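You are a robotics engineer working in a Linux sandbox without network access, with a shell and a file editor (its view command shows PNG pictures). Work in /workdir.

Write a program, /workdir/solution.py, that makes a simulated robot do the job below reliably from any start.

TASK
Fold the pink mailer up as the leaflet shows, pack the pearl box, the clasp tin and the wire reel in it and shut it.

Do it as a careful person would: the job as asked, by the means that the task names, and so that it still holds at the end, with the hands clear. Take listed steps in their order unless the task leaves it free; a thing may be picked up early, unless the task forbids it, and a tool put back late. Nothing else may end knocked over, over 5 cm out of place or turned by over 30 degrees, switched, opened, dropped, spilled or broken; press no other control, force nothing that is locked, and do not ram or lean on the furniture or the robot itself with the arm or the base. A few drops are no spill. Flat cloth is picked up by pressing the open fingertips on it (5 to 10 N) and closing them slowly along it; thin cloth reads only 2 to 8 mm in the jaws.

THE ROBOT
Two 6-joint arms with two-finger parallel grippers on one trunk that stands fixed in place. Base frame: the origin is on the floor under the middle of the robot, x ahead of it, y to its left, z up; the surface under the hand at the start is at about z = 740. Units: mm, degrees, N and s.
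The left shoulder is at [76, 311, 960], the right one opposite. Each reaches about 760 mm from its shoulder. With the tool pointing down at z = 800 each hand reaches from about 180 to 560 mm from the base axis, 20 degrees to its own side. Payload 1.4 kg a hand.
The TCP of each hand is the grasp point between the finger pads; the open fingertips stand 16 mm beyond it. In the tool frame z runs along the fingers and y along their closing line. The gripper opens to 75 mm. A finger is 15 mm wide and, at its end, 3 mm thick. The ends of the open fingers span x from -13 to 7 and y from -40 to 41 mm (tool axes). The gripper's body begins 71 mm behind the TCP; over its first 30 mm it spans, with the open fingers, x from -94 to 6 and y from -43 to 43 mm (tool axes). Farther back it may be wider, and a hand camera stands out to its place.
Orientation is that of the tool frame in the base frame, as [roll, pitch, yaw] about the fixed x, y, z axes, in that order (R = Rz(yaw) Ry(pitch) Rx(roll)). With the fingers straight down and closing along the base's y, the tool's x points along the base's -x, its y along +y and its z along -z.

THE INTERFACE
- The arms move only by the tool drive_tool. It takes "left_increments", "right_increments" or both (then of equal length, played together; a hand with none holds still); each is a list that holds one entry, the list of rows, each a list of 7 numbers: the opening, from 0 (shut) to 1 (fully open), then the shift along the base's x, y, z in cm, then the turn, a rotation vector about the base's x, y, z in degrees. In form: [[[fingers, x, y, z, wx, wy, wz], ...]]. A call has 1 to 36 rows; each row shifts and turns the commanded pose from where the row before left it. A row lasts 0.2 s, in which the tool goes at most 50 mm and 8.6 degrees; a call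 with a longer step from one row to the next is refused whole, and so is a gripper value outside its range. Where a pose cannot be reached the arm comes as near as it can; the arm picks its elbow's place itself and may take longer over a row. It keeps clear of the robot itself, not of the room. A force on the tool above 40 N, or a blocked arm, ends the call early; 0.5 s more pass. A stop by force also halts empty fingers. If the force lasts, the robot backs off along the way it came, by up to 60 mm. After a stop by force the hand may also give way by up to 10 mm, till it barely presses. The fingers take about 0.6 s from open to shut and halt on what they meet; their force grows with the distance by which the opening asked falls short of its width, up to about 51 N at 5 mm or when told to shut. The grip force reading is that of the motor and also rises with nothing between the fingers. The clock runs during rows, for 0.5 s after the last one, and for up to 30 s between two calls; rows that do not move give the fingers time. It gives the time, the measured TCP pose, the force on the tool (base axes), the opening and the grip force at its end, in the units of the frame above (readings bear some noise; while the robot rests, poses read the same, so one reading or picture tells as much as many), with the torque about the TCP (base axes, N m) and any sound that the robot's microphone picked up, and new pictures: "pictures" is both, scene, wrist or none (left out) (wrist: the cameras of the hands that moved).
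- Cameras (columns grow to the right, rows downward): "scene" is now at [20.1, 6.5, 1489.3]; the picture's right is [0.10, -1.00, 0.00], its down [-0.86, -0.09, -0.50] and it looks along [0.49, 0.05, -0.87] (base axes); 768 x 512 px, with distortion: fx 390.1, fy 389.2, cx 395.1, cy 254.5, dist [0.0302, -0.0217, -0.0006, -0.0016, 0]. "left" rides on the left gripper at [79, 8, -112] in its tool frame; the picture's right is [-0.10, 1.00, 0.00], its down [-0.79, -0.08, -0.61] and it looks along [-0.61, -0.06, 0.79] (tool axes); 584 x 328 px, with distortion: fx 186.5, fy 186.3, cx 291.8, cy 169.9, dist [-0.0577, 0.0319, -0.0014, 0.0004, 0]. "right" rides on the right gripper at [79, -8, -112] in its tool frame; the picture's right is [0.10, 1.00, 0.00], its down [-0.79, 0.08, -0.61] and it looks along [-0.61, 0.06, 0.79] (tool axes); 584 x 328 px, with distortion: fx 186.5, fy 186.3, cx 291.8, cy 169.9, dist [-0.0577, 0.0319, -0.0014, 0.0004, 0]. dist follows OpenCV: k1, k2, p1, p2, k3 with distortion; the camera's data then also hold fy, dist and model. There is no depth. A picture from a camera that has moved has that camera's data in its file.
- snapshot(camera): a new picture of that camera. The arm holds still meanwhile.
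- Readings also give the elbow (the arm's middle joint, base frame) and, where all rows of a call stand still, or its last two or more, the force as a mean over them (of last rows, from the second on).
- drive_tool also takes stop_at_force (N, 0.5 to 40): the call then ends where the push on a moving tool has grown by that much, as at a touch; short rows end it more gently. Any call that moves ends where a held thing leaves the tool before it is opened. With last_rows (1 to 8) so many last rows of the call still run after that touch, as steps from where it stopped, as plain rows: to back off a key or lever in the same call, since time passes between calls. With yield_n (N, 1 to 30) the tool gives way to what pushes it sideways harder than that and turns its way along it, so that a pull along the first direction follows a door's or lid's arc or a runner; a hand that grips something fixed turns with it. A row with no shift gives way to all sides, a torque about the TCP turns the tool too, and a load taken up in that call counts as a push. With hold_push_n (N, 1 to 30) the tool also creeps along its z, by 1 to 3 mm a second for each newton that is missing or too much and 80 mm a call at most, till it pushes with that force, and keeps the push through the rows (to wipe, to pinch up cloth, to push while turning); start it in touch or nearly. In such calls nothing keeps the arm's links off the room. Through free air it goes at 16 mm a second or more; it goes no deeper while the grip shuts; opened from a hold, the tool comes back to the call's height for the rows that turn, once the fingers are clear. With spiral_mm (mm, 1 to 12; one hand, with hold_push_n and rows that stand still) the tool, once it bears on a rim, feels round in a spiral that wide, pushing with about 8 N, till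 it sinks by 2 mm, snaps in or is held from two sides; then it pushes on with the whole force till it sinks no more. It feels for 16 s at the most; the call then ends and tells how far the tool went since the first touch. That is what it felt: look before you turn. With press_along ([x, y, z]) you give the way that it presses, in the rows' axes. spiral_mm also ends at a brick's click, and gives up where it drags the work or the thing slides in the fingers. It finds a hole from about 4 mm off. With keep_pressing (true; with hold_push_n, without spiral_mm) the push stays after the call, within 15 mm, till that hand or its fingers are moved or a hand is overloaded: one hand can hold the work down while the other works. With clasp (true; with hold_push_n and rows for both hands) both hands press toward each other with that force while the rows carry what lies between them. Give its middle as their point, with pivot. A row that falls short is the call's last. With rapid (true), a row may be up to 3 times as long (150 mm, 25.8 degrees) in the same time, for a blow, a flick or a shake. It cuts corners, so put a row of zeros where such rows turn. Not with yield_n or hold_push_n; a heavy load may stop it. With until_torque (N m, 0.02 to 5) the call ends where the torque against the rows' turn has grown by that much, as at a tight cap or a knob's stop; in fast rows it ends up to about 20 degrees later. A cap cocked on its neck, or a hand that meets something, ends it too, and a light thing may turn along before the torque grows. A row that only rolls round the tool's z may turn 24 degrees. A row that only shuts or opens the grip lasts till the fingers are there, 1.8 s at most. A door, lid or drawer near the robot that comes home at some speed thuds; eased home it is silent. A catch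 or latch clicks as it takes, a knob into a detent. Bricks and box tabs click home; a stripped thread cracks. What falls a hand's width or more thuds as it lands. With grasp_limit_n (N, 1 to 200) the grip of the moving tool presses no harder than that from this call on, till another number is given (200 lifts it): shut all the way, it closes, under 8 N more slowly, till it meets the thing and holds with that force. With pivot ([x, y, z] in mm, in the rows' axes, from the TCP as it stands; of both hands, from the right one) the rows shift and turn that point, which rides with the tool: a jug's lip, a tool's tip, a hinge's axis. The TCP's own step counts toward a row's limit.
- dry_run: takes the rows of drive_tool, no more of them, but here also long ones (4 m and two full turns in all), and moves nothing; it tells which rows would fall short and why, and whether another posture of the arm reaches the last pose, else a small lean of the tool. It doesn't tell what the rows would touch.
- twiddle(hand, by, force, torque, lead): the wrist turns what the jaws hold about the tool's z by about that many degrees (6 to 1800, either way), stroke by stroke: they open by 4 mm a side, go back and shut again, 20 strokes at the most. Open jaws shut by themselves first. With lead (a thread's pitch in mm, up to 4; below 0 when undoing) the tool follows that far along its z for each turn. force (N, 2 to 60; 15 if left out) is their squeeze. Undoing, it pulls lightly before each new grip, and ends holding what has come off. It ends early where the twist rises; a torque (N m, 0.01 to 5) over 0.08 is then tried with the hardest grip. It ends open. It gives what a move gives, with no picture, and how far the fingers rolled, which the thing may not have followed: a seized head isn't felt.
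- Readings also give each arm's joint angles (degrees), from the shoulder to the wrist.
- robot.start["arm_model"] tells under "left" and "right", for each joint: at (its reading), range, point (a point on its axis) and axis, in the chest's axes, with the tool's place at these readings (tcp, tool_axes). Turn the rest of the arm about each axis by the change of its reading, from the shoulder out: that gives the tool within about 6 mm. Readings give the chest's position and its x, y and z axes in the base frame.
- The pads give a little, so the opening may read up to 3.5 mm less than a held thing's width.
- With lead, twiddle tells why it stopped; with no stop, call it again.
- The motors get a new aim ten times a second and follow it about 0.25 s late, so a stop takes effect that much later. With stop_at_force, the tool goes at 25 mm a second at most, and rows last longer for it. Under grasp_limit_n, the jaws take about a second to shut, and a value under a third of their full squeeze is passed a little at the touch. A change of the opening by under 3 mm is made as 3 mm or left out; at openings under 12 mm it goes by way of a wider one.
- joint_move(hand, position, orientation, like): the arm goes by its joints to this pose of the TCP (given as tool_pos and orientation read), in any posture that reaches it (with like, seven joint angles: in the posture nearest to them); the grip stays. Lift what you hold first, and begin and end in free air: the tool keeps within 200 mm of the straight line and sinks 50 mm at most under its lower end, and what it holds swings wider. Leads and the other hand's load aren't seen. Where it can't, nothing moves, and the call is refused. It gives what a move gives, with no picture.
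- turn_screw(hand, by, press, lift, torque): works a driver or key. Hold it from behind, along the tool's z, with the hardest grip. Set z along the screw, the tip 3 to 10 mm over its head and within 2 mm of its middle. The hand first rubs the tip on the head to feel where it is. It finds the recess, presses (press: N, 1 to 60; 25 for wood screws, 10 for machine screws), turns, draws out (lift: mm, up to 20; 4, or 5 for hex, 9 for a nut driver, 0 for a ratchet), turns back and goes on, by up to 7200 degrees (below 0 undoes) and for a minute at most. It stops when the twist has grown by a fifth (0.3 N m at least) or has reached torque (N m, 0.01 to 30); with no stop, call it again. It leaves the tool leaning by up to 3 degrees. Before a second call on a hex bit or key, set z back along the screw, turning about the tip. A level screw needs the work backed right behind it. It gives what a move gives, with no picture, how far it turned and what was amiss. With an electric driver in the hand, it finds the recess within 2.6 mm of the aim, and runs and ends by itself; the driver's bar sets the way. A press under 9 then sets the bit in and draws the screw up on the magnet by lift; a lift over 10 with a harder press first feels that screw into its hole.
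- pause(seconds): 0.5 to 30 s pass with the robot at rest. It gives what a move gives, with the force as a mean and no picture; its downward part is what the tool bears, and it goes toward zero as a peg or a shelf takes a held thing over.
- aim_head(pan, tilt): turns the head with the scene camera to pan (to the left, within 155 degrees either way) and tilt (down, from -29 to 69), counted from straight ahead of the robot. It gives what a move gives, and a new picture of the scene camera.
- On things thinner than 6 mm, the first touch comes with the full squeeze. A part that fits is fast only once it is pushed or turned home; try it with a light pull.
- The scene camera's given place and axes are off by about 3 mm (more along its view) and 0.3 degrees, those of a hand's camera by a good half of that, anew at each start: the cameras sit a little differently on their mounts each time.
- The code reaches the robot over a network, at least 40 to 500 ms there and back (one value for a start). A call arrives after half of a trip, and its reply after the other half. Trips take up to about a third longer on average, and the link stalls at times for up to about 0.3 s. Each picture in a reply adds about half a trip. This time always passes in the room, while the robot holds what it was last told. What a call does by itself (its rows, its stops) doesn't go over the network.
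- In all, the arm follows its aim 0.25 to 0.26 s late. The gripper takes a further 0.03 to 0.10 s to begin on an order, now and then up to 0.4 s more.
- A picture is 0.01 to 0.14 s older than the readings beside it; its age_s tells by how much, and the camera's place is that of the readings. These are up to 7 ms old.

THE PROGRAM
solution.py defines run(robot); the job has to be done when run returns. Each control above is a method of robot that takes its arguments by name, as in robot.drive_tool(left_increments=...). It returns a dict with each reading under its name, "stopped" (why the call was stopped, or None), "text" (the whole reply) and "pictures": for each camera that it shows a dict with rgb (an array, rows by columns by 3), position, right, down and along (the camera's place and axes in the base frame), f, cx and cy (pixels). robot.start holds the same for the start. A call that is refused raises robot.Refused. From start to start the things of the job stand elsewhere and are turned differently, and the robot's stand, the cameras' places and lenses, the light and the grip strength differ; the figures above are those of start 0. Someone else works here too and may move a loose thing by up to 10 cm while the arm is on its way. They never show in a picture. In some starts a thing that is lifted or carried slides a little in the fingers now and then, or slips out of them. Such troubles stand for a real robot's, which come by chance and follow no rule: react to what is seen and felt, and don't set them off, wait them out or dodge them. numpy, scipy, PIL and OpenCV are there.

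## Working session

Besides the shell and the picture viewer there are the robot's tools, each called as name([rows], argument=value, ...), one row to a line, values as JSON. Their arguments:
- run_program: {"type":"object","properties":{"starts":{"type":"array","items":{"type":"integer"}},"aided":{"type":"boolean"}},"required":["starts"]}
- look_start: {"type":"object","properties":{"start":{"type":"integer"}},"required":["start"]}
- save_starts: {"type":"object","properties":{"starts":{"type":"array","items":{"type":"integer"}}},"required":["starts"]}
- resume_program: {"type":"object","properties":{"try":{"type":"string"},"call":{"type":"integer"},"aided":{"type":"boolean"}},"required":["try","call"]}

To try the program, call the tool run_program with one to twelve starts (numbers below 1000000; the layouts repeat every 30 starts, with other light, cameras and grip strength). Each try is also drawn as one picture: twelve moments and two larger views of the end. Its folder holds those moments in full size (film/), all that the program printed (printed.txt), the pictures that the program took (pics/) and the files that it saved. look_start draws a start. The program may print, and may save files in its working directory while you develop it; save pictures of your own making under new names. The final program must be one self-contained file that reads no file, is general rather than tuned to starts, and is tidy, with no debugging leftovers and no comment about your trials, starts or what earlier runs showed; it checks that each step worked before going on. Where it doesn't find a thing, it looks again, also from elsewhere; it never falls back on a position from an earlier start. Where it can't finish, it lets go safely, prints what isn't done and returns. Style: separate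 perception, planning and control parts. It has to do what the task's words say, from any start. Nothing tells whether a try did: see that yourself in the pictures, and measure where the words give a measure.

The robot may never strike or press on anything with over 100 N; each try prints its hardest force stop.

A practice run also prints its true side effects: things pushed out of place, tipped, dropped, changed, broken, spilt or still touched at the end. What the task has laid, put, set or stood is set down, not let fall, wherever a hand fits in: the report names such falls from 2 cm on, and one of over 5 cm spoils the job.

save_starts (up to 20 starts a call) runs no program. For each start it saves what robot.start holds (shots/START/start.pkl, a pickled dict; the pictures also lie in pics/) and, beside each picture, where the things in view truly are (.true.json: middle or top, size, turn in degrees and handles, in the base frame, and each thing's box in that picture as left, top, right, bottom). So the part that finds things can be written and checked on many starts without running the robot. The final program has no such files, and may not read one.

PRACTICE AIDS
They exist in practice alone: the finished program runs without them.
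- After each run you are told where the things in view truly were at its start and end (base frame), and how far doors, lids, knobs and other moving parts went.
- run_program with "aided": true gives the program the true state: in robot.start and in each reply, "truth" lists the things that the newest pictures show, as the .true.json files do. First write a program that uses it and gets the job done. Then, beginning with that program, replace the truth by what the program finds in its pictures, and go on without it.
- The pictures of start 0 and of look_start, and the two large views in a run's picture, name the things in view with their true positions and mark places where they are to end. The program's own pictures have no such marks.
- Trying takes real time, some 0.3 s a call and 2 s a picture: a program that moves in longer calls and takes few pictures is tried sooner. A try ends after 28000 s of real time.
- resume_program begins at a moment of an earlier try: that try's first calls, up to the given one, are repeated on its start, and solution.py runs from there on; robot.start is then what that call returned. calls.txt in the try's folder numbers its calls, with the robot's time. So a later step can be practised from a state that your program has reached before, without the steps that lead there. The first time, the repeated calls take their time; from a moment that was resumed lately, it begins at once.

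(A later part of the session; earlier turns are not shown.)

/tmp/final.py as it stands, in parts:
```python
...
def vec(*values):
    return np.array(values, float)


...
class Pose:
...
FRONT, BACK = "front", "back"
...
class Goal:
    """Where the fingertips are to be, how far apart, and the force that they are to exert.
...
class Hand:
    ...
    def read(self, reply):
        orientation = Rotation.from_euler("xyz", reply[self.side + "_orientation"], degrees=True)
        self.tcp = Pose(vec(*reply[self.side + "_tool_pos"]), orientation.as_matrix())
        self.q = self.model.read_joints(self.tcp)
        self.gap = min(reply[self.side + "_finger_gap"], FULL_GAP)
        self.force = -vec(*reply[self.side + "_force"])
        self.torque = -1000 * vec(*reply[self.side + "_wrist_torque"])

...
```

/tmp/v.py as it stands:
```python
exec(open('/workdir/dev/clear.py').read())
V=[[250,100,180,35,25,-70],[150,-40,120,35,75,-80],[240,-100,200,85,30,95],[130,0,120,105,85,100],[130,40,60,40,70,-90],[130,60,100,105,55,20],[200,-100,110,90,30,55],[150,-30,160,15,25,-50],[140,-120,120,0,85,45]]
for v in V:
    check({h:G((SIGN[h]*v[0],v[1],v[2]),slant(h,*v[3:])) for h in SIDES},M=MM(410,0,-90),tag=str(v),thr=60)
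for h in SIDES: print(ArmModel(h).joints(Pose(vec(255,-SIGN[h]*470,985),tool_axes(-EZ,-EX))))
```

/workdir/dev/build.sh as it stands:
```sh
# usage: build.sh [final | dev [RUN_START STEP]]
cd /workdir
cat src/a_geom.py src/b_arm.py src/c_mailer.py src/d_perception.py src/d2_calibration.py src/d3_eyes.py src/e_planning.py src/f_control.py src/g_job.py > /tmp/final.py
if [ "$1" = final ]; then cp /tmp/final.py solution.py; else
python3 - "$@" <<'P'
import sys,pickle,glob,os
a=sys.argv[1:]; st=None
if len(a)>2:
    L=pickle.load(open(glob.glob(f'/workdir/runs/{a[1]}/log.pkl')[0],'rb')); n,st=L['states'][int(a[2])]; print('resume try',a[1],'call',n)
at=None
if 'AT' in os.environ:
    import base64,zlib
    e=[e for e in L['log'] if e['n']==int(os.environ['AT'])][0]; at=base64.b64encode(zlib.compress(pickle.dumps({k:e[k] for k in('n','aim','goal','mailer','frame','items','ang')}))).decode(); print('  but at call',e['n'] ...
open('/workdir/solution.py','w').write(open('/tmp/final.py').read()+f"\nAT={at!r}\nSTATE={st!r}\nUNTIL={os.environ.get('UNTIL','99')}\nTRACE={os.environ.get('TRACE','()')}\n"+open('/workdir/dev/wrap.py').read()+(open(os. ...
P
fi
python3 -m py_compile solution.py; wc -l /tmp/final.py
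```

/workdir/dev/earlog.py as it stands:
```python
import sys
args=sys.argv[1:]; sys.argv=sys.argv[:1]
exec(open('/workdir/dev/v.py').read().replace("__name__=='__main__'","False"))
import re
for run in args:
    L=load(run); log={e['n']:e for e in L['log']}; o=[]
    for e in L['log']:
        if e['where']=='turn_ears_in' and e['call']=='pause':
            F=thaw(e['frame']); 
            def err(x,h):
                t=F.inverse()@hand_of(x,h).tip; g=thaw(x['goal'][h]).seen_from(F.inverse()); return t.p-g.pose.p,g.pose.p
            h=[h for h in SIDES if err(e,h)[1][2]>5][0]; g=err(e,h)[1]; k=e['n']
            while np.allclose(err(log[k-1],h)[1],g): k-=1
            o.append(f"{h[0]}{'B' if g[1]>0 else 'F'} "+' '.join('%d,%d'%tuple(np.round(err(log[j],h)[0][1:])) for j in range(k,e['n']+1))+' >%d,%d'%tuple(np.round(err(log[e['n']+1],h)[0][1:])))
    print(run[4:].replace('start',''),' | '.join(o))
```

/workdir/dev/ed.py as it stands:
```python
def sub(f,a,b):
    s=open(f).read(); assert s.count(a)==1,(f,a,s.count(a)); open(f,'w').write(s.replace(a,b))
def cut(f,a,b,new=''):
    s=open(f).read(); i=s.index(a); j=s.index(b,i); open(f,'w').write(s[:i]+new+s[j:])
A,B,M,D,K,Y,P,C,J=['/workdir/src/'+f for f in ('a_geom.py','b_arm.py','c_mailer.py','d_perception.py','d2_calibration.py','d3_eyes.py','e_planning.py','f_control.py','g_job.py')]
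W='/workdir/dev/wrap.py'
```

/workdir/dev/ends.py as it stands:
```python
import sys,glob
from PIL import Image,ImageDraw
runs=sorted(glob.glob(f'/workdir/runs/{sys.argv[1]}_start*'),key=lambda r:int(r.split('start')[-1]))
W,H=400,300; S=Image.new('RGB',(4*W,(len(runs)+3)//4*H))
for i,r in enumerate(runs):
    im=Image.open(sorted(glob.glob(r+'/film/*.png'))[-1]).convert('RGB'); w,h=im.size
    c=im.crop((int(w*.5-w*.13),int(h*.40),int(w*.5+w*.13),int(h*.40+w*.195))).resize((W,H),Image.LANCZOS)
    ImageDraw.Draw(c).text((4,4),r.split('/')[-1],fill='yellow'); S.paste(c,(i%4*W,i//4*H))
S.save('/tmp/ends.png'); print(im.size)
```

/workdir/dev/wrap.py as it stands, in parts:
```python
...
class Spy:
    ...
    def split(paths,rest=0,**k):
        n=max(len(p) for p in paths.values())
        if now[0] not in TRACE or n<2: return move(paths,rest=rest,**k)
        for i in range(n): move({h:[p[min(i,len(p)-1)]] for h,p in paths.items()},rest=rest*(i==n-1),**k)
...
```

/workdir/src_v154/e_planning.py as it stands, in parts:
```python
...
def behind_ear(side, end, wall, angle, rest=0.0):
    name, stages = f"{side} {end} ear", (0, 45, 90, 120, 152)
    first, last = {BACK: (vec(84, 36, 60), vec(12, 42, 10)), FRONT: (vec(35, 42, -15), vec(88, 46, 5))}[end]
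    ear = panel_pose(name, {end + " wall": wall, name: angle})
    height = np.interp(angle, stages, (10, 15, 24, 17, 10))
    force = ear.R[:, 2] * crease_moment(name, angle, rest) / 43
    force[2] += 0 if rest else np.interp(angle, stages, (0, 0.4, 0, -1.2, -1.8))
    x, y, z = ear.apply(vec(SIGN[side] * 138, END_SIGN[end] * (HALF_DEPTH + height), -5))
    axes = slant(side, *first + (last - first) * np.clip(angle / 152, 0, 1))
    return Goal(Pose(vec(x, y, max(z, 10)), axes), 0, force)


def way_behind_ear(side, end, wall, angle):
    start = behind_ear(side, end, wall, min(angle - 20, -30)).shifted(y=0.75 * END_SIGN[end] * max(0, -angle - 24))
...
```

```bash
cd /workdir && grep -h "force" runs/1[3-6]*/verbose.txt | cut -c1-110; grep -l "force" runs/1[3-6]*/verbose.txt | tr '\n' ' '; python3 dev/v.py 156_start99 466 477 lr; sed -n '/^def rolling/,/^def locked_side/p' src/e_planning.py; for s in 95 101 102; do grep -i "stop" runs/155_start$s/calls.txt | head -3 | cut -c1-250; done
```

```text
 setback 656 tuck_in ('stopped in row 2 (right hand): the force on the tool passed its limit at 41 N (the read
 setback 112 seat_pinch ('stopped in row 2 (right hand): the force on the tool passed its limit at 40 N (the r
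 setback 93 pinch_up ('stopped in row 16 (right hand): the force on the tool passed its limit at 40 N (the rea
 setback 376 turn_ears_in ('stopped in row 3 (right hand): the force on the tool passed its limit at 40 N (the
 setback 82 pinch_up ('stopped in row 11 (right hand): the force on the tool passed its limit at 40 N (the rea
 setback 92 seat_pinch ('stopped in row 2 (right hand): the force on the tool passed its limit at 40 N (the re
 setback 74 seat_pinch ('stopped in row 2 (right hand): the force on the tool passed its limit at 40 N (the re
 setback 92 seat_pinch ('stopped in row 2 (right hand): the force on the tool passed its limit at 40 N (the re
 setback 120 pinch_up ('stopped in row 14 (right hand): the force on the tool passed its limit at 40 N (the re
 setback 108 seat_pinch ('stopped in row 4 (right hand): the force on the tool passed its limit at 40 N (the r
 setback 196 seat_pinch ('stopped in row 4 (right hand): the force on the tool passed its limit at 40 N (the r
 setback 79 seat_pinch ('stopped in row 4 (right hand): the force on the tool passed its limit at 40 N (the re
 setback 95 seat_pinch ('stopped in row 4 (right hand): the force on the tool passed its limit at 40 N (the re
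 setback 81 seat_pinch ('stopped in row 5 (right hand): the force on the tool passed its limit at 40 N (the re
 setback 329 turn_ears_in ('stopped in row 5 (left hand): the force on the tool passed its limit at 40 N (the 
 setback 48 drag ('stopped in row 19 (right hand): the force on the tool passed its limit at 40 N (the reading
 setback 167 take_wings ('stopped in row 1 (left hand): the force on the tool passed its limit at 40 N (the re
 setback 492 pick ('stopped in row 5 (left hand): the force on the tool passed its limit at 40 N (the readings
 setback 93 seat_pinch ('stopped in row 4 (right hand): the force on the tool passed its limit at 40 N (the re
 setback 288 drag ('stopped in row 7 (right hand): the force on the tool passed its limit at 40 N (the reading
 setback 146 seat_pinch ('stopped in row 5 (right hand): the force on the tool passed its limit at 40 N (the r
 setback 475 snap_tabs ('stopped in row 6 (right hand): the force on the tool passed its limit at 40 N (the re
runs/130_start4/verbose.txt runs/131_start7/verbose.txt runs/133_start15/verbose.txt runs/133_start18/verbose.txt runs/134_start22/verbose.txt runs/134_start23/verbose.txt runs/134_start27/verbose.txt runs/134_start29/verbose.txt runs/150_start69/verbose.txt runs/150_start70/verbose.txt runs/150_start72/verbose.txt runs/152_start85/verbose.txt runs/153_start86/verbose.txt runs/154_start78/verbose.txt runs/154_start86/verbose.txt runs/154_start89/verbose.txt runs/154_start91/verbose.txt runs/156_start99/verbose.txt 466 roll_side l[-178 -5 73] e[-2 3 -4] F[2 -1 0] g1 r[59 -8 6] e[1 1 3] F[-1 2 -14] g0
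467 roll_side l[-136 -5 80] e[-1 3 -1] F[2 3 -2] g30 r[59 -8 6] e[1 1 3] F[-2 2 -15] g0
468 roll_side l[-102 -3 65] e[0 0 -1] F[1 -3 1] g58 r[59 -8 6] e[1 1 3] F[0 2 -12] g0
469 roll_side l[-76 0 38] e[6 7 4] F[3 3 -3] g42 r[59 -9 6] e[1 0 3] F[-1 1 -15] g0
470 roll_side l[-81 -1 23] e[4 7 3] F[2 1 -3] g33 r[59 -9 6] e[1 0 3] F[0 2 -11] g0
471 roll_side l[-80 -2 22] e[5 6 1] F[1 -1 -2] g33 r[59 -9 6] e[1 0 3] F[-1 2 -11] g0
472 roll_side l[-81 -9 17] e[4 -1 -3] F[-2 -4 0] g33 r[59 -9 6] e[1 0 3] F[0 2 -12] g0
473 roll_side l[-84 -16 14] e[1 -8 -6] F[0 2 0] g33 r[59 -9 6] e[1 0 3] F[-1 2 -12] g0
474 roll_side l[-85 -15 14] e[0 -7 -6] F[0 -1 -1] g33 r[59 -9 6] e[1 0 3] F[-1 2 -12] g0
475 snap_tabs l[-90 -14 16] e[4 -6 -1] F[2 2 0] g9 r[53 0 13] e[-5 9 10] F[0 0 0] g0
476 attempt l[-93 -14 15] e[-2 0 0] F[0 1 0] g21 r[56 -4 8] e[1 -2 -1] F[0 0 0] g0
477 attempt l[-97 -51 111] e[-4 -1 -1] F[0 0 1] g21 r[56 -4 8] e[1 -2 -1] F[0 0 0] g0
def rolling(side, outer, bend, distance, gap, elevation, lean, outward, upward):
    """The jaws astride a side wall as it is rolled over its ears."""
    s, top = SIGN[side], max(0, bend - 18 * max(0, 1 - bend / 70)) / 2
    inner = panel_pose(side + " inner wall",
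                       {side + " outer wall": outer, side + " wall top": top, side + " inner wall": bend - top})
    axes = turn(EX * lean) @ slant(side, np.interp(elevation, (30, 70), (78, 90)), elevation, 90)
    across = axes[:, 1] * np.sign(axes[:, 1] @ vec(-s * sin(elevation), 0, cos(elevation)))
    point = inner.apply(vec(s * (168.1 + distance), -8, -CARD / 2))
    return Goal(Pose(point - across * gap / 2, axes), gap, vec(s * outward, 0, upward))


def rolled(side, gap):
    return rolling(side, 90, 180, 48, 10, 90, 30, 0, 0).opened(gap)


def plan_roll(side, outer, bend):
    """The way to a side wall that stands at these angles, and the goals that roll it up from there.

    A wall that has been bent before is raised first, so that its inner half passes over the ears.
    """
    if outer + bend < 110:
        way = [reach(side, outward, -8, z, 78, 30, 90) for outward, z in ((255, 70), (245, 8))]
        return way, [reach(side, 217, -8, 8, 78, 30, 90)] + [rolling(side, *stage) for stage in ROLL_STAGES]

    def astride(outer, bend, wider=0.0):
        totals = ROLL_STAGES[:, :2].sum(1)
        distance, gap, *slope, _, upward = (np.interp(max(152, outer + bend), totals, c) for c in ROLL_STAGES.T[2:])
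        return rolling(side, outer, bend, distance, gap + wider, *slope, 0, upward * (bend > loose))

    loose = min(bend - 25, 130)
    entry = astride(outer, loose, 8)
    return [entry.backed(65), entry], [astride(88, angle) for angle in np.linspace(loose, 155, 6)]


def on_wall_top(side, down=0.0):
    return reach(side, 92, -5, 68, 78, 30, 90).pushing(-down * EZ)


def locked_side(side):
```

```bash
cd /workdir && python3 - <<'P'
exec(open('/workdir/dev/ed.py').read())
sub(P,'''    first, last = {BACK: (vec(84, 36, 60), vec(12, 42, 10)), FRONT: (vec(35, 42, -15), vec(88, 46, 5))}[end]
''','''    first, last, load = {BACK: (vec(84, 36, 60), vec(12, 42, 10), 1.0),
                         FRONT: (vec(35, 42, -15), vec(88, 46, 5), 0.55)}[end]
''')
sub(P,'''    return Goal(Pose(vec(x, y, max(z, 10)), axes), 0, force)


def way_behind_ear''','''    return Goal(Pose(vec(x, y, max(z, 10)), axes), 0, load * force)


def way_behind_ear''')
P
sh dev/build.sh dev
```

```text
2398 /tmp/final.py
```

run_program(starts=[105,106,107,108,109,110,111,112], aided=true)

```text
start 105: the program ran to its end; ended at 1612 s after 645 calls; force stops 0; side effects: none; picture: runs/163_start105/film.png
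truly, at the start (base frame, mm): pink mailer middle [456.0, -76.0, 741.0], turned -89.0 degrees; pearl box middle [487.0, 252.0, 748.0], turned -167.0 degrees; pink mailer inside top [460.0, -76.0, 743.0], turned -89.0 degrees; clasp tin middle [580.0, 187.0, 748.0], turned 98.0 degrees; wire reel middle [545.0, -350.0, 748.0], turned 32.0 degrees; pink mailer front wall middle [368.0, -77.0, 741.0], turned to 0.0 degrees (shut 90.0, open 0.0); pink mailer right front ear middle [371.0, -197.0, 741.0], turned to -0.0 degrees (shut 90.0, open 0.0); pink mailer left inner wall middle [453.0, 123.0, 741.0], turned to 0.0 degrees (shut 90.0, open 0.0); pink mailer left wall top middle [454.0, 89.0, 741.0], turned to 0.0 degrees (shut 90.0, open 0.0); pink mailer left front ear middle [368.0, 43.0, 741.0], turned to -0.0 degrees (shut 90.0, open 0.0); pink mailer left outer wall middle [454.0, 54.0, 741.0], turned to -0.0 degrees (shut 90.0, open 0.0); pink mailer right outer wall middle [458.0, -206.0, 741.0], turned to -0.0 degrees (shut 90.0, open 0.0); pink mailer right wall top middle [458.0, -241.0, 741.0], turned to 0.0 degrees (shut 90.0, open 0.0); pink mailer right inner wall middle [459.0, -275.0, 741.0], turned to 0.0 degrees (shut 90.0, open 0.0); pink mailer left back ear middle [541.0, 45.0, 741.0], turned to 0.0 degrees (shut 90.0, open 0.0); pink mailer back wall middle [544.0, -75.0, 741.0], turned to -0.0 degrees (shut 90.0, open 0.0)
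truly, at the end (base frame, mm): 
truly, parts that move: pink mailer front wall turns from 90 (shut) to 0 (open) degrees: 0 at the start, 0 to 146.1 on the way, 89.2 at the end; pink mailer right front ear turns from 90 (shut) to 0 (open) degrees: -0 at the start, -27 to 160.2 on the way, 89.5 at the end; pink mailer left inner wall turns from 90 (shut) to 0 (open) degrees: 0 at the start, 0 to 109.6 on the way, 97.1 at the end; pink mailer left wall top turns from 90 (shut) to 0 (open) degrees: 0 at the start, -0.2 to 98.9 on the way, 82.2 at the end; pink mailer left front ear turns from 90 (shut) to 0 (open) degrees: -0 at the start, -27 to 159.6 on the way, 89.5 at the end; pink mailer left outer wall turns from 90 (shut) to 0 (open) degrees: -0 at the start, -0.1 to 90.4 on the way, 89.6 at the end; pink mailer right outer wall turns from 90 (shut) to 0 (open) degrees: -0 at the start, -0.1 to 90.4 on the way, 89.6 at the end; pink mailer right wall top turns from 90 (shut) to 0 (open) degrees: 0 at the start, -0.1 to 99.3 on the way, 83 at the end
 redo 147 right lid wing stays flat RLW 1/2
 ! 451 snap_tabs stopped in row 4 (left hand): the held thing left the tool; the commanded pose is now the measured one
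 ! 454 snap_tabs heard: click, click
 ! 488 snap_tabs heard: click, click
DONE calls 645 t 1612 cpu 63

start 106: the program ran to its end; ended at 1683 s after 667 calls; force stops 2, the hardest at 40 N; side effects: none; picture: runs/163_start106/film.png
truly, at the start (base frame, mm): pink mailer middle [535.0, 64.0, 741.0], turned 75.0 degrees; pearl box middle [430.0, 474.0, 748.0], turned 97.0 degrees; pink mailer inside top [531.0, 65.0, 743.0], turned 75.0 degrees; clasp tin middle [644.0, 459.0, 748.0], turned 14.0 degrees; wire reel middle [543.0, -274.0, 748.0], turned -130.0 degrees; pink mailer left lid wing middle [337.0, 2.0, 741.0], turned to 0.0 degrees (shut 90.0, open 0.0); pink mailer left back ear middle [420.0, -30.0, 741.0], turned to 0.0 degrees (shut 90.0, open 0.0); pink mailer tuck flap middle [286.0, 130.0, 741.0], turned to -0.0 degrees (shut 90.0, open 0.0); pink mailer lid middle [366.0, 109.0, 741.0], turned to -0.0 degrees (shut 90.0, open 0.0); pink mailer back wall middle [449.0, 86.0, 741.0], turned to -0.0 degrees (shut 90.0, open 0.0); pink mailer left wall top middle [492.0, -96.0, 741.0], turned to 0.0 degrees (shut 90.0, open 0.0); pink mailer left outer wall middle [501.0, -62.0, 741.0], turned to -0.0 degrees (shut 90.0, open 0.0); pink mailer left inner wall middle [483.0, -129.0, 741.0], turned to 0.0 degrees (shut 90.0, open 0.0); pink mailer right lid wing middle [394.0, 215.0, 741.0], turned to 0.0 degrees (shut 90.0, open 0.0); pink mailer right back ear middle [482.0, 202.0, 741.0], turned to 0.0 degrees (shut 90.0, open 0.0); pink mailer left front ear middle [587.0, -74.0, 741.0], turned to -0.0 degrees (shut 90.0, open 0.0)
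truly, at the end (base frame, mm): 
truly, parts that move: pink mailer left lid wing turns from 90 (shut) to 0 (open) degrees: 0 at the start, 0 to 91.1 on the way, 89 at the end; pink mailer left back ear turns from 90 (shut) to 0 (open) degrees: 0 at the start, -65.5 to 155.8 on the way, 89.5 at the end; pink mailer tuck flap turns from 90 (shut) to 0 (open) degrees: -0 at the start, -1.4 to 115.7 on the way, 88.4 at the end; pink mailer lid turns from 90 (shut) to 0 (open) degrees: -0 at the start, -40.4 to 91.2 on the way, 91.2 at the end; pink mailer back wall turns from 90 (shut) to 0 (open) degrees: -0 at the start, -0.1 to 157.2 on the way, 91.2 at the end; pink mailer left wall top turns from 90 (shut) to 0 (open) degrees: 0 at the start, -0.3 to 98.5 on the way, 83.2 at the end; pink mailer left outer wall turns from 90 (shut) to 0 (open) degrees: -0 at the start, -0.1 to 90.4 on the way, 89.6 at the end; pink mailer left inner wall turns from 90 (shut) to 0 (open) degrees: 0 at the start, 0 to 109.2 on the way, 96.1 at the end
 redo 99 front wall stays flat FW 10/11
 ! 143 drag stopped in row 19 (right hand): the force on the tool passed its limit at 40 N (the readings are from after th
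 setback 143 drag stopped in row 19 (right hand): the force on the tool passed
 ! 259 drag stopped in row 6 (right hand): the force on the tool passed its limit at 40 N (the readings are from after the
 setback 259 drag stopped in row 6 (right hand): the force on the tool passed 
 ! 465 snap_tabs stopped in row 3 (left hand): the held thing left the tool; the commanded pose is now the measured one
 ! 468 snap_tabs heard: click, click
 ! 470 snap_tabs left hand out of reach, approached as far as the arm can: row 1 (row 1: the arm can't take that pose from this
 setback 470 snap_tabs a pose is out of reach
 ! 513 snap_tabs heard: click, click
DONE calls 667 t 1682 cpu 66

start 107: the program ran to its end; ended at 1490 s after 672 calls; force stops 0; side effects: none; picture: runs/163_start107/film.png
truly, at the start (base frame, mm): pink mailer middle [317.0, 115.0, 741.0], turned -115.0 degrees; pearl box middle [322.0, 391.0, 748.0], turned 169.0 degrees; pink mailer inside top [321.0, 113.0, 743.0], turned -115.0 degrees; clasp tin middle [519.0, 353.0, 748.0], turned -19.0 degrees; wire reel middle [263.0, -182.0, 748.0], turned 151.0 degrees; pink mailer right outer wall middle [262.0, -3.0, 741.0], turned to -0.0 degrees (shut 90.0, open 0.0); pink mailer right wall top middle [247.0, -34.0, 741.0], turned to 0.0 degrees (shut 90.0, open 0.0); pink mailer right inner wall middle [232.0, -65.0, 741.0], turned to 0.0 degrees (shut 90.0, open 0.0); pink mailer right back ear middle [344.0, -31.0, 741.0], turned to 0.0 degrees (shut 90.0, open 0.0); pink mailer right front ear middle [188.0, 43.0, 741.0], turned to -0.0 degrees (shut 90.0, open 0.0); pink mailer back wall middle [397.0, 77.0, 741.0], turned to -0.0 degrees (shut 90.0, open 0.0); pink mailer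 right lid wing middle [428.0, -60.0, 741.0], turned to 0.0 degrees (shut 90.0, open 0.0); pink mailer front wall middle [238.0, 152.0, 741.0], turned to 0.0 degrees (shut 90.0, open 0.0); pink mailer lid middle [475.0, 40.0, 741.0], turned to -0.0 degrees (shut 90.0, open 0.0); pink mailer left front ear middle [290.0, 260.0, 741.0], turned to -0.0 degrees (shut 90.0, open 0.0); pink mailer left inner wall middle [402.0, 295.0, 741.0], turned to 0.0 degrees (shut 90.0, open 0.0)
truly, at the end (base frame, mm): 
truly, parts that move: pink mailer right outer wall turns from 90 (shut) to 0 (open) degrees: -0 at the start, -0.2 to 90.4 on the way, 89.6 at the end; pink mailer right wall top turns from 90 (shut) to 0 (open) degrees: 0 at the start, -0.1 to 99.2 on the way, 83.4 at the end; pink mailer right inner wall turns from 90 (shut) to 0 (open) degrees: 0 at the start, 0 to 108.2 on the way, 95.9 at the end; pink mailer right back ear turns from 90 (shut) to 0 (open) degrees: 0 at the start, -68.7 to 154.7 on the way, 89.5 at the end; pink mailer right front ear turns from 90 (shut) to 0 (open) degrees: -0 at the start, -17.4 to 155.3 on the way, 89.5 at the end; pink mailer back wall turns from 90 (shut) to 0 (open) degrees: -0 at the start, -0.1 to 158.2 on the way, 91.2 at the end; pink mailer right lid wing turns from 90 (shut) to 0 (open) degrees: 0 at the start, -16.5 to 89.9 on the way, 89 at the end; pink mailer front wall turns from 90 (shut) to 0 (open) degrees: 0 at the start, 0 to 142.7 on the way, 89.2 at the end
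 redo 100 front wall stays flat FW 12/12
 ! 478 snap_tabs heard: click, click
 ! 512 snap_tabs stopped in row 3 (right hand): the held thing left the tool; the commanded pose is now the measured one
 ! 515 snap_tabs heard: click, click
DONE calls 672 t 1490 cpu 61

start 108: the program ran to its end; ended at 1527 s after 651 calls; force stops 0; side effects: none; picture: runs/163_start108/film.png
truly, at the start (base frame, mm): pink mailer middle [462.0, 139.0, 741.0], turned -73.0 degrees; pearl box middle [505.0, 459.0, 748.0], turned -12.0 degrees; pink mailer inside top [466.0, 141.0, 743.0], turned -73.0 degrees; clasp tin middle [645.0, 379.0, 748.0], turned -179.0 degrees; wire reel middle [630.0, -77.0, 748.0], turned 177.0 degrees; pink mailer left front ear middle [345.0, 230.0, 741.0], turned to -0.0 degrees (shut 90.0, open 0.0); pink mailer left inner wall middle [405.0, 330.0, 741.0], turned to 0.0 degrees (shut 90.0, open 0.0); pink mailer left wall top middle [415.0, 297.0, 741.0], turned to 0.0 degrees (shut 90.0, open 0.0); pink mailer left outer wall middle [425.0, 264.0, 741.0], turned to -0.0 degrees (shut 90.0, open 0.0); pink mailer right front ear middle [414.0, 0.0, 741.0], turned to -0.0 degrees (shut 90.0, open 0.0); pink mailer front wall middle [378.0, 114.0, 741.0], turned to 0.0 degrees (shut 90.0, open 0.0); pink mailer left back ear middle [511.0, 279.0, 741.0], turned to 0.0 degrees (shut 90.0, open 0.0); pink mailer right outer wall middle [500.0, 15.0, 741.0], turned to -0.0 degrees (shut 90.0, open 0.0); pink mailer right wall top middle [510.0, -18.0, 741.0], turned to 0.0 degrees (shut 90.0, open 0.0); pink mailer right inner wall middle [519.0, -51.0, 741.0], turned to 0.0 degrees (shut 90.0, open 0.0); pink mailer back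 wall middle [547.0, 165.0, 741.0], turned to -0.0 degrees (shut 90.0, open 0.0)
truly, at the end (base frame, mm): 
truly, parts that move: pink mailer left front ear turns from 90 (shut) to 0 (open) degrees: -0 at the start, -20.3 to 158.7 on the way, 89.5 at the end; pink mailer left inner wall turns from 90 (shut) to 0 (open) degrees: 0 at the start, -0.1 to 110.8 on the way, 97.2 at the end; pink mailer left wall top turns from 90 (shut) to 0 (open) degrees: 0 at the start, 0 to 98.3 on the way, 82.1 at the end; pink mailer left outer wall turns from 90 (shut) to 0 (open) degrees: -0 at the start, -0.2 to 90.4 on the way, 89.6 at the end; pink mailer right front ear turns from 90 (shut) to 0 (open) degrees: -0 at the start, -20.3 to 156.6 on the way, 89.5 at the end; pink mailer front wall turns from 90 (shut) to 0 (open) degrees: 0 at the start, 0 to 143.9 on the way, 89.2 at the end; pink mailer left back ear turns from 90 (shut) to 0 (open) degrees: 0 at the start, -47.8 to 155.7 on the way, 89.5 at the end; pink mailer right outer wall turns from 90 (shut) to 0 (open) degrees: -0 at the start, -0.2 to 90.4 on the way, 89.6 at the end
 setback 30 check_grip the item is not in the jaws
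 ! 41 set_down stopped in row 9 (right hand): the held thing left the tool; the commanded pose is now the measured one
 setback 42 check_grip the item is not in the jaws
 ! 463 snap_tabs heard: click, click
 ! 465 snap_tabs left hand out of reach, approached as far as the arm can: row 1 (row 1: the arm can't take that pose from this
 setback 465 snap_tabs a pose is out of reach
 ! 496 snap_tabs heard: click, click
DONE calls 651 t 1527 cpu 62

start 109: the program ran to its end; ended at 1512 s after 668 calls; force stops 0; side effects: none; picture: runs/163_start109/film.png
truly, at the start (base frame, mm): pink mailer middle [495.0, 124.0, 741.0], turned -179.0 degrees; pearl box middle [552.0, 452.0, 748.0], turned -154.0 degrees; pink mailer inside top [495.0, 120.0, 743.0], turned -179.0 degrees; clasp tin middle [415.0, 384.0, 748.0], turned 44.0 degrees; wire reel middle [554.0, -263.0, 748.0], turned -123.0 degrees; pink mailer right front ear middle [373.0, 208.0, 741.0], turned to -0.0 degrees (shut 90.0, open 0.0); pink mailer right lid wing middle [389.0, -53.0, 741.0], turned to 0.0 degrees (shut 90.0, open 0.0); pink mailer right back ear middle [377.0, 35.0, 741.0], turned to 0.0 degrees (shut 90.0, open 0.0); pink mailer right wall top middle [330.0, 120.0, 741.0], turned to 0.0 degrees (shut 90.0, open 0.0); pink mailer right inner wall middle [296.0, 119.0, 741.0], turned to 0.0 degrees (shut 90.0, open 0.0); pink mailer right outer wall middle [365.0, 121.0, 741.0], turned to -0.0 degrees (shut 90.0, open 0.0); pink mailer front wall middle [493.0, 212.0, 741.0], turned to 0.0 degrees (shut 90.0, open 0.0); pink mailer lid middle [500.0, -50.0, 741.0], turned to -0.0 degrees (shut 90.0, open 0.0); pink mailer back wall middle [497.0, 36.0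, 741.0], turned to -0.0 degrees (shut 90.0, open 0.0); pink mailer tuck flap middle [502.0, -133.0, 741.0], turned to -0.0 degrees (shut 90.0, open 0.0); pink mailer left front ear middle [613.0, 214.0, 741.0], turned to -0.0 degrees (shut 90.0, open 0.0)
truly, at the end (base frame, mm): 
truly, parts that move: pink mailer right front ear turns from 90 (shut) to 0 (open) degrees: -0 at the start, -27.9 to 159.4 on the way, 89.5 at the end; pink mailer right lid wing turns from 90 (shut) to 0 (open) degrees: 0 at the start, -16.6 to 91.9 on the way, 88.9 at the end; pink mailer right back ear turns from 90 (shut) to 0 (open) degrees: 0 at the start, -69.8 to 153.5 on the way, 89.5 at the end; pink mailer right wall top turns from 90 (shut) to 0 (open) degrees: 0 at the start, -0.2 to 99 on the way, 81.2 at the end; pink mailer right inner wall turns from 90 (shut) to 0 (open) degrees: 0 at the start, 0 to 111.1 on the way, 98.2 at the end; pink mailer right outer wall turns from 90 (shut) to 0 (open) degrees: -0 at the start, -0.2 to 90.4 on the way, 89.6 at the end; pink mailer front wall turns from 90 (shut) to 0 (open) degrees: 0 at the start, -0.6 to 147 on the way, 89.2 at the end; pink mailer lid turns from 90 (shut) to 0 (open) degrees: -0 at the start, -40.3 to 91.2 on the way, 91.2 at the end
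 redo 86 front wall stays flat FW -1/0
 redo 113 front wall stays flat FW 11/12
 ! 449 snap_tabs stopped in row 4 (left hand): the held thing left the tool; the commanded pose is now the measured one
 ! 452 snap_tabs heard: click, click
 ! 499 snap_tabs heard: click, click
 ! 531 put_in stopped in row 5 (left hand): the held thing left the tool; the commanded pose is now the measured one
 setback 532 check_grip the item is not in the jaws
DONE calls 668 t 1512 cpu 65

start 110: the program ran to its end; ended at 1520 s after 627 calls; force stops 1, the hardest at 40 N; side effects: none; picture: runs/163_start110/film.png
truly, at the start (base frame, mm): pink mailer middle [439.0, -25.0, 741.0], turned -62.0 degrees; pearl box middle [438.0, 298.0, 748.0], turned 172.0 degrees; pink mailer inside top [443.0, -24.0, 743.0], turned -62.0 degrees; clasp tin middle [599.0, 336.0, 748.0], turned -29.0 degrees; wire reel middle [419.0, -265.0, 748.0], turned 108.0 degrees; pink mailer front wall middle [362.0, -67.0, 741.0], turned to 0.0 degrees (shut 90.0, open 0.0); pink mailer right front ear middle [419.0, -172.0, 741.0], turned to -0.0 degrees (shut 90.0, open 0.0); pink mailer left front ear middle [306.0, 40.0, 741.0], turned to -0.0 degrees (shut 90.0, open 0.0); pink mailer right outer wall middle [500.0, -140.0, 741.0], turned to -0.0 degrees (shut 90.0, open 0.0); pink mailer left outer wall middle [378.0, 89.0, 741.0], turned to -0.0 degrees (shut 90.0, open 0.0); pink mailer right wall top middle [516.0, -171.0, 741.0], turned to 0.0 degrees (shut 90.0, open 0.0); pink mailer left wall top middle [362.0, 120.0, 741.0], turned to 0.0 degrees (shut 90.0, open 0.0); pink mailer back wall middle [517.0, 16.0, 741.0], turned to -0.0 degrees (shut 90.0, open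 0.0); pink mailer right inner wall middle [532.0, -201.0, 741.0], turned to 0.0 degrees (shut 90.0, open 0.0); pink mailer left inner wall middle [346.0, 150.0, 741.0], turned to 0.0 degrees (shut 90.0, open 0.0); pink mailer right back ear middle [572.0, -91.0, 741.0], turned to 0.0 degrees (shut 90.0, open 0.0)
truly, at the end (base frame, mm): 
truly, parts that move: pink mailer front wall turns from 90 (shut) to 0 (open) degrees: 0 at the start, 0 to 146.4 on the way, 89.2 at the end; pink mailer right front ear turns from 90 (shut) to 0 (open) degrees: -0 at the start, -27.3 to 160.2 on the way, 89.5 at the end; pink mailer left front ear turns from 90 (shut) to 0 (open) degrees: -0 at the start, -27.3 to 156.3 on the way, 89.5 at the end; pink mailer right outer wall turns from 90 (shut) to 0 (open) degrees: -0 at the start, -0.1 to 90.4 on the way, 89.6 at the end; pink mailer left outer wall turns from 90 (shut) to 0 (open) degrees: -0 at the start, -0.1 to 90.4 on the way, 89.6 at the end; pink mailer right wall top turns from 90 (shut) to 0 (open) degrees: 0 at the start, -0.5 to 99.1 on the way, 81.6 at the end; pink mailer left wall top turns from 90 (shut) to 0 (open) degrees: 0 at the start, -0.2 to 98 on the way, 83.1 at the end; pink mailer back wall turns from 90 (shut) to 0 (open) degrees: -0 at the start, -0.1 to 155 on the way, 91.2 at the end
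 ! 219 drag stopped in row 6 (right hand): the force on the tool passed its limit at 40 N (the readings are from after the
 setback 219 drag stopped in row 6 (right hand): the force on the tool passed 
 ! 428 snap_tabs stopped in row 2 (left hand): the held thing left the tool; the commanded pose is now the measured one
 ! 431 snap_tabs heard: click, click
 ! 466 snap_tabs heard: click, click
DONE calls 627 t 1520 cpu 62

start 111: the program ran to its end; ended at 1337 s after 573 calls; force stops 0; side effects: none; picture: runs/163_start111/film.png
truly, at the start (base frame, mm): pink mailer middle [466.0, 149.0, 741.0], turned 164.0 degrees; pearl box middle [557.0, 383.0, 748.0], turned 42.0 degrees; pink mailer inside top [465.0, 146.0, 743.0], turned 164.0 degrees; clasp tin middle [337.0, 443.0, 748.0], turned 98.0 degrees; wire reel middle [317.0, -225.0, 748.0], turned 48.0 degrees; pink mailer right lid wing middle [310.0, 13.0, 741.0], turned to 0.0 degrees (shut 90.0, open 0.0); pink mailer right inner wall middle [275.0, 206.0, 741.0], turned to -0.0 degrees (shut 90.0, open 0.0); pink mailer right wall top middle [308.0, 196.0, 741.0], turned to -0.0 degrees (shut 90.0, open 0.0); pink mailer tuck flap middle [393.0, -97.0, 741.0], turned to -0.0 degrees (shut 90.0, open 0.0); pink mailer right front ear middle [375.0, 266.0, 741.0], turned to -0.0 degrees (shut 90.0, open 0.0); pink mailer right back ear middle [326.0, 100.0, 741.0], turned to 0.0 degrees (shut 90.0, open 0.0); pink mailer lid middle [416.0, -18.0, 741.0], turned to -0.0 degrees (shut 90.0, open 0.0); pink mailer right outer wall middle [341.0, 186.0, 741.0], turned to -0.0 degrees (shut 90.0, open 0.0); pink mailer back wall middle [441.0, 65.0, 741.0], turned to -0.0 degrees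 (shut 90.0, open 0.0); pink mailer front wall middle [491.0, 234.0, 741.0], turned to 0.0 degrees (shut 90.0, open 0.0); pink mailer left lid wing middle [522.0, -50.0, 741.0], turned to 0.0 degrees (shut 90.0, open 0.0)
truly, at the end (base frame, mm): 
truly, parts that move: pink mailer right lid wing turns from 90 (shut) to 0 (open) degrees: 0 at the start, -17.3 to 91.2 on the way, 89 at the end; pink mailer right inner wall turns from 90 (shut) to 0 (open) degrees: -0 at the start, -0 to 107 on the way, 96 at the end; pink mailer right wall top turns from 90 (shut) to 0 (open) degrees: -0 at the start, -0.1 to 99.1 on the way, 83.3 at the end; pink mailer tuck flap turns from 90 (shut) to 0 (open) degrees: -0 at the start, -1.3 to 120.4 on the way, 88.4 at the end; pink mailer right front ear turns from 90 (shut) to 0 (open) degrees: -0 at the start, -22.9 to 160.2 on the way, 89.5 at the end; pink mailer right back ear turns from 90 (shut) to 0 (open) degrees: 0 at the start, -57.3 to 155.6 on the way, 89.5 at the end; pink mailer lid turns from 90 (shut) to 0 (open) degrees: -0 at the start, -35.6 to 91.2 on the way, 91.2 at the end; pink mailer right outer wall turns from 90 (shut) to 0 (open) degrees: -0 at the start, -0.1 to 90.4 on the way, 89.6 at the end
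 redo 74 front wall stays flat FW 15/16
 ! 385 snap_tabs heard: click, click
 ! 421 snap_tabs heard: click, click
DONE calls 573 t 1337 cpu 63

start 112: the program ran to its end; ended at 1723 s after 695 calls; force stops 0; side effects: none; picture: runs/163_start112/film.png
truly, at the start (base frame, mm): pink mailer middle [427.0, 71.0, 741.0], turned -114.0 degrees; pearl box middle [434.0, 429.0, 748.0], turned 96.0 degrees; pink mailer inside top [431.0, 70.0, 743.0], turned -114.0 degrees; clasp tin middle [325.0, 268.0, 748.0], turned 35.0 degrees; wire reel middle [470.0, -260.0, 748.0], turned -128.0 degrees; pink mailer right front ear middle [300.0, -4.0, 741.0], turned to -0.0 degrees (shut 90.0, open 0.0); pink mailer left front ear middle [396.0, 216.0, 741.0], turned to -0.0 degrees (shut 90.0, open 0.0); pink mailer right wall top middle [361.0, -80.0, 741.0], turned to 0.0 degrees (shut 90.0, open 0.0); pink mailer right inner wall middle [347.0, -111.0, 741.0], turned to 0.0 degrees (shut 90.0, open 0.0); pink mailer right outer wall middle [375.0, -48.0, 741.0], turned to -0.0 degrees (shut 90.0, open 0.0); pink mailer front wall middle [347.0, 107.0, 741.0], turned to 0.0 degrees (shut 90.0, open 0.0); pink mailer left outer wall middle [480.0, 190.0, 741.0], turned to -0.0 degrees (shut 90.0, open 0.0); pink mailer left wall top middle [494.0, 222.0, 741.0], turned to 0.0 degrees (shut 90.0, open 0.0); pink mailer right back ear middle [458.0, -74.0, 741.0], turned to 0.0 degrees (shut 90.0, open 0.0); pink mailer left inner wall middle [508.0, 253.0, 741.0], turned to 0.0 degrees (shut 90.0, open 0.0); pink mailer back wall middle [508.0, 36.0, 741.0], turned to -0.0 degrees (shut 90.0, open 0.0)
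truly, at the end (base frame, mm): 
truly, parts that move: pink mailer right front ear turns from 90 (shut) to 0 (open) degrees: -0 at the start, -26.3 to 159.1 on the way, 89.5 at the end; pink mailer left front ear turns from 90 (shut) to 0 (open) degrees: -0 at the start, -26.3 to 157 on the way, 89.5 at the end; pink mailer right wall top turns from 90 (shut) to 0 (open) degrees: 0 at the start, -0.2 to 98.9 on the way, 81.6 at the end; pink mailer right inner wall turns from 90 (shut) to 0 (open) degrees: 0 at the start, 0 to 110.7 on the way, 97.8 at the end; pink mailer right outer wall turns from 90 (shut) to 0 (open) degrees: -0 at the start, -0.1 to 90.3 on the way, 89.6 at the end; pink mailer front wall turns from 90 (shut) to 0 (open) degrees: 0 at the start, 0 to 145.9 on the way, 89.2 at the end; pink mailer left outer wall turns from 90 (shut) to 0 (open) degrees: -0 at the start, -0.2 to 90.4 on the way, 89.6 at the end; pink mailer left wall top turns from 90 (shut) to 0 (open) degrees: 0 at the start, 0 to 99.1 on the way, 83.8 at the end
 redo 76 front wall stays flat FW 12/12
 redo 225 back wall does not stay up BW 85/86 lid -13/-13 LBE -20/-18 RBE -13/-14 RLW -7/-8 FW 20/21
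 redo 394 left ears do not stay in LBE 91/90 LFE -0/90 BW 78/77 FW 81/80 lid -17/-15
 ! 507 snap_tabs stopped in row 2 (left hand): the held thing left the tool; the commanded pose is now the measured one
 ! 510 snap_tabs heard: click, click
 ! 545 snap_tabs heard: click, click
DONE calls 695 t 1722 cpu 70
```

```bash
cd /workdir && python3 dev/earlog.py 163_start105 163_start106 163_start107 163_start108 163_start109 163_start110 163_start111 163_start112; python3 - <<'P'
import glob,re
for r in sorted(glob.glob('runs/163_*')):
    t=open(r+'/verbose.txt').read()
    s=t[t.index('-- 6'):t.index('-- 7')]
    ears=[re.sub(r' lid.*','',l.split(' t',1)[1][2:]) for l in s.split('\n') if 'attempt' in l and 'E ' in l]
    print(r[5:],' | '.join(e.strip() for e in ears))
P
python3 dev/ends.py 163
```

```text
105 lB -2,-1 -1,0 -1,0 >-4,2 | lF -9,-1 -4,-3 -1,-3 0,-3 0,-3 >-2,2 | rB -5,-4 0,-3 0,-3 >-7,-5 | rF -8,-1 -4,-4 0,-4 0,-4 >-1,1
106 lB -1,1 0,1 0,1 >-2,0 | lF -6,0 -3,-2 -2,-3 -1,-3 -1,-3 >-2,1 | rB -1,-4 1,-4 1,-4 0,-4 >0,-2 | rF -6,-5 -4,-7 -1,-6 0,-6 0,-6 >0,-1
107 lB -2,-4 0,-5 1,-4 0,-5 0,-5 >-4,-4 | lF -7,-5 -5,-7 -1,-7 1,-6 1,-7 >-1,-4 | rB -1,-2 1,-1 1,-1 -1,-3 -1,-3 >-1,1 | rF -6,-2 -4,-4 -1,-5 -1,-5 >1,2
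108 lB -2,-3 0,-3 1,-2 0,-3 0,-3 >-1,-3 | lF -8,-4 -4,-4 1,-5 0,-5 >-2,-1 | rB -1,-5 1,-4 1,-4 2,-4 1,-4 >0,-1 | rF -6,-2 -4,-4 -1,-5 1,-5 0,-5 >-1,0
109 lB -2,-4 1,-4 1,-4 >0,-1 | lF -6,-4 -4,-5 -1,-7 0,-6 0,-6 >-1,-2 | rB -2,-2 0,-3 0,-3 >-1,0 | rF -7,-3 -3,-6 -2,-6 0,-6 0,-6 >0,0
110 lB 2,-3 1,-4 0,-5 0,-5 >0,-3 | lF -5,-3 -3,-4 -1,-4 0,-4 -1,-4 >2,-1 | rB -2,-6 0,-7 0,-7 >-2,-5 | rF -7,-6 -4,-8 -2,-8 -1,-8 -1,-8 >-2,-2
111 lB -1,-3 0,-4 0,-4 >0,-3 | lF -7,-5 -4,-7 -1,-7 -1,-7 -1,-7 >-1,-2 | rB -2,-4 1,-4 1,-3 1,-3 1,-4 >-2,-2 | rF -8,-5 -5,-6 0,-6 0,-6 >-1,-2
112 lB -2,0 -1,-1 0,-1 >-1,-1 | lF -6,1 -3,-2 -1,-3 -1,-3 -1,-3 >0,3 | lF -7,-3 -5,-4 0,-4 0,-4 >-2,-1 | rB -1,-8 0,-7 1,-6 1,-6 1,-7 >-1,-3 | rF -7,-1 -5,-4 -1,-4 -1,-4 >0,1
163_start105 LBE 91/90 LFE 94/88 BW 81/78 FW 80/80 | RBE 93/91 RFE 93/89 BW 82/80 FW 81/81
163_start106 LBE 91/92 LFE 82/89 BW 84/81 FW 82/81 | RBE 94/91 RFE 99/90 BW 83/81 FW 81/81
163_start107 LBE 92/91 LFE 87/88 BW 82/81 FW 80/78 | RBE 90/89 RFE 97/89 BW 81/80 FW 79/78
163_start108 LBE 92/90 LFE 95/88 BW 81/80 FW 81/80 | RBE 96/92 RFE 90/90 BW 80/78 FW 79/78
163_start109 LBE 95/92 LFE 88/90 BW 84/83 FW 80/80 | RBE 90/90 RFE 96/90 BW 84/83 FW 81/80
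163_start110 LBE 89/89 LFE 93/90 BW 80/78 FW 81/81 | RBE 94/91 RFE 94/90 BW 82/78 FW 81/81
163_start111 LBE 92/90 LFE 97/90 BW 81/79 FW 80/80 | RBE 94/92 RFE 92/89 BW 81/79 FW 80/80
163_start112 LBE 91/90 LFE -0/90 BW 78/77 FW 81/80 | LBE 91/90 LFE 93/92 BW 76/77 FW 80/79 | RBE 95/93 RFE 89/89 BW 78/77 FW 81/80
(640, 400)
```

View /tmp/ends.png

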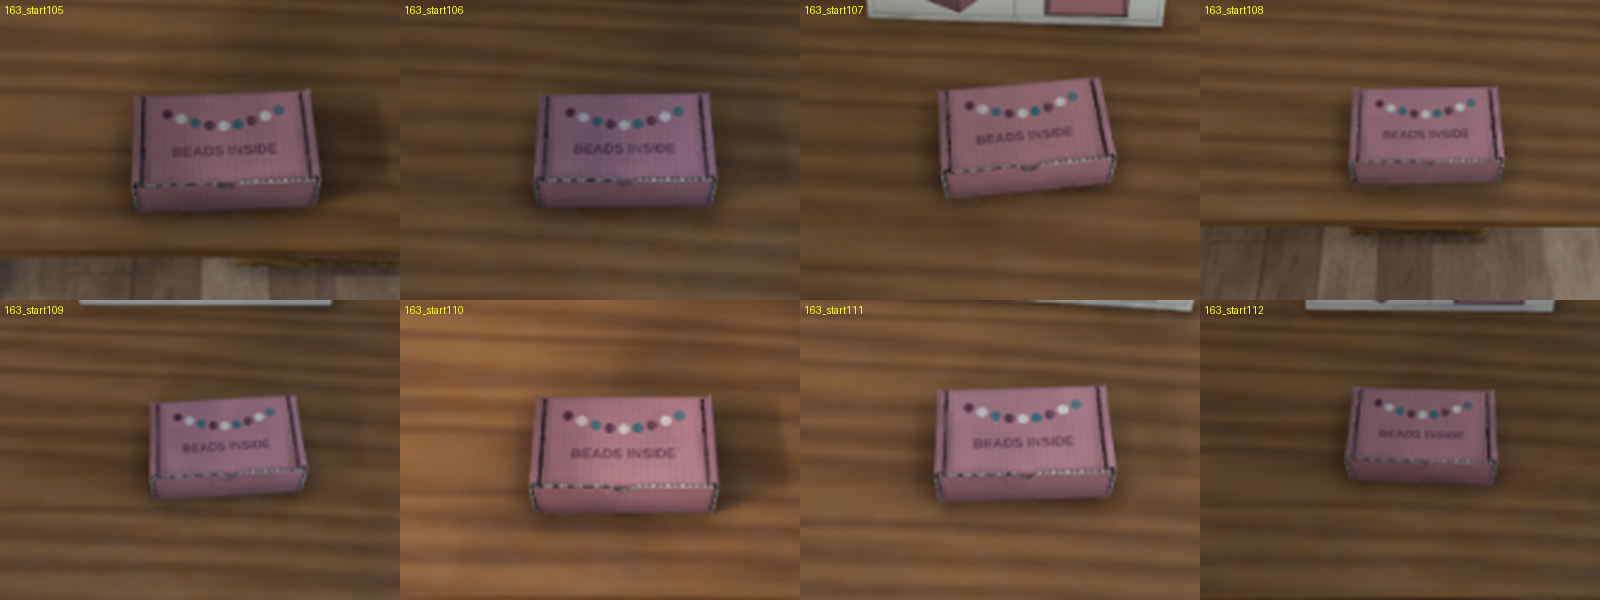

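```bash
cd /workdir && sh dev/build.sh final && cp solution.py dev/solution_v164.py && rm -rf src_v164 && cp -r src src_v164 && md5sum solution.py && diff solution.py dev/solution_v155.py
```

```text
2398 /tmp/final.py
13b538dc805fcc5e1dc2e224edbf3226  solution.py
1204,1205c1204
<     first, last, load = {BACK: (vec(84, 36, 60), vec(12, 42, 10), 1.0),
<                          FRONT: (vec(35, 42, -15), vec(88, 46, 5), 0.55)}[end]
---
>     first, last = {BACK: (vec(84, 36, 60), vec(12, 42, 10)), FRONT: (vec(35, 42, -15), vec(88, 46, 5))}[end]
1212c1211
<     return Goal(Pose(vec(x, y, max(z, 10)), axes), 0, load * force)
---
>     return Goal(Pose(vec(x, y, max(z, 10)), axes), 0, force)
```

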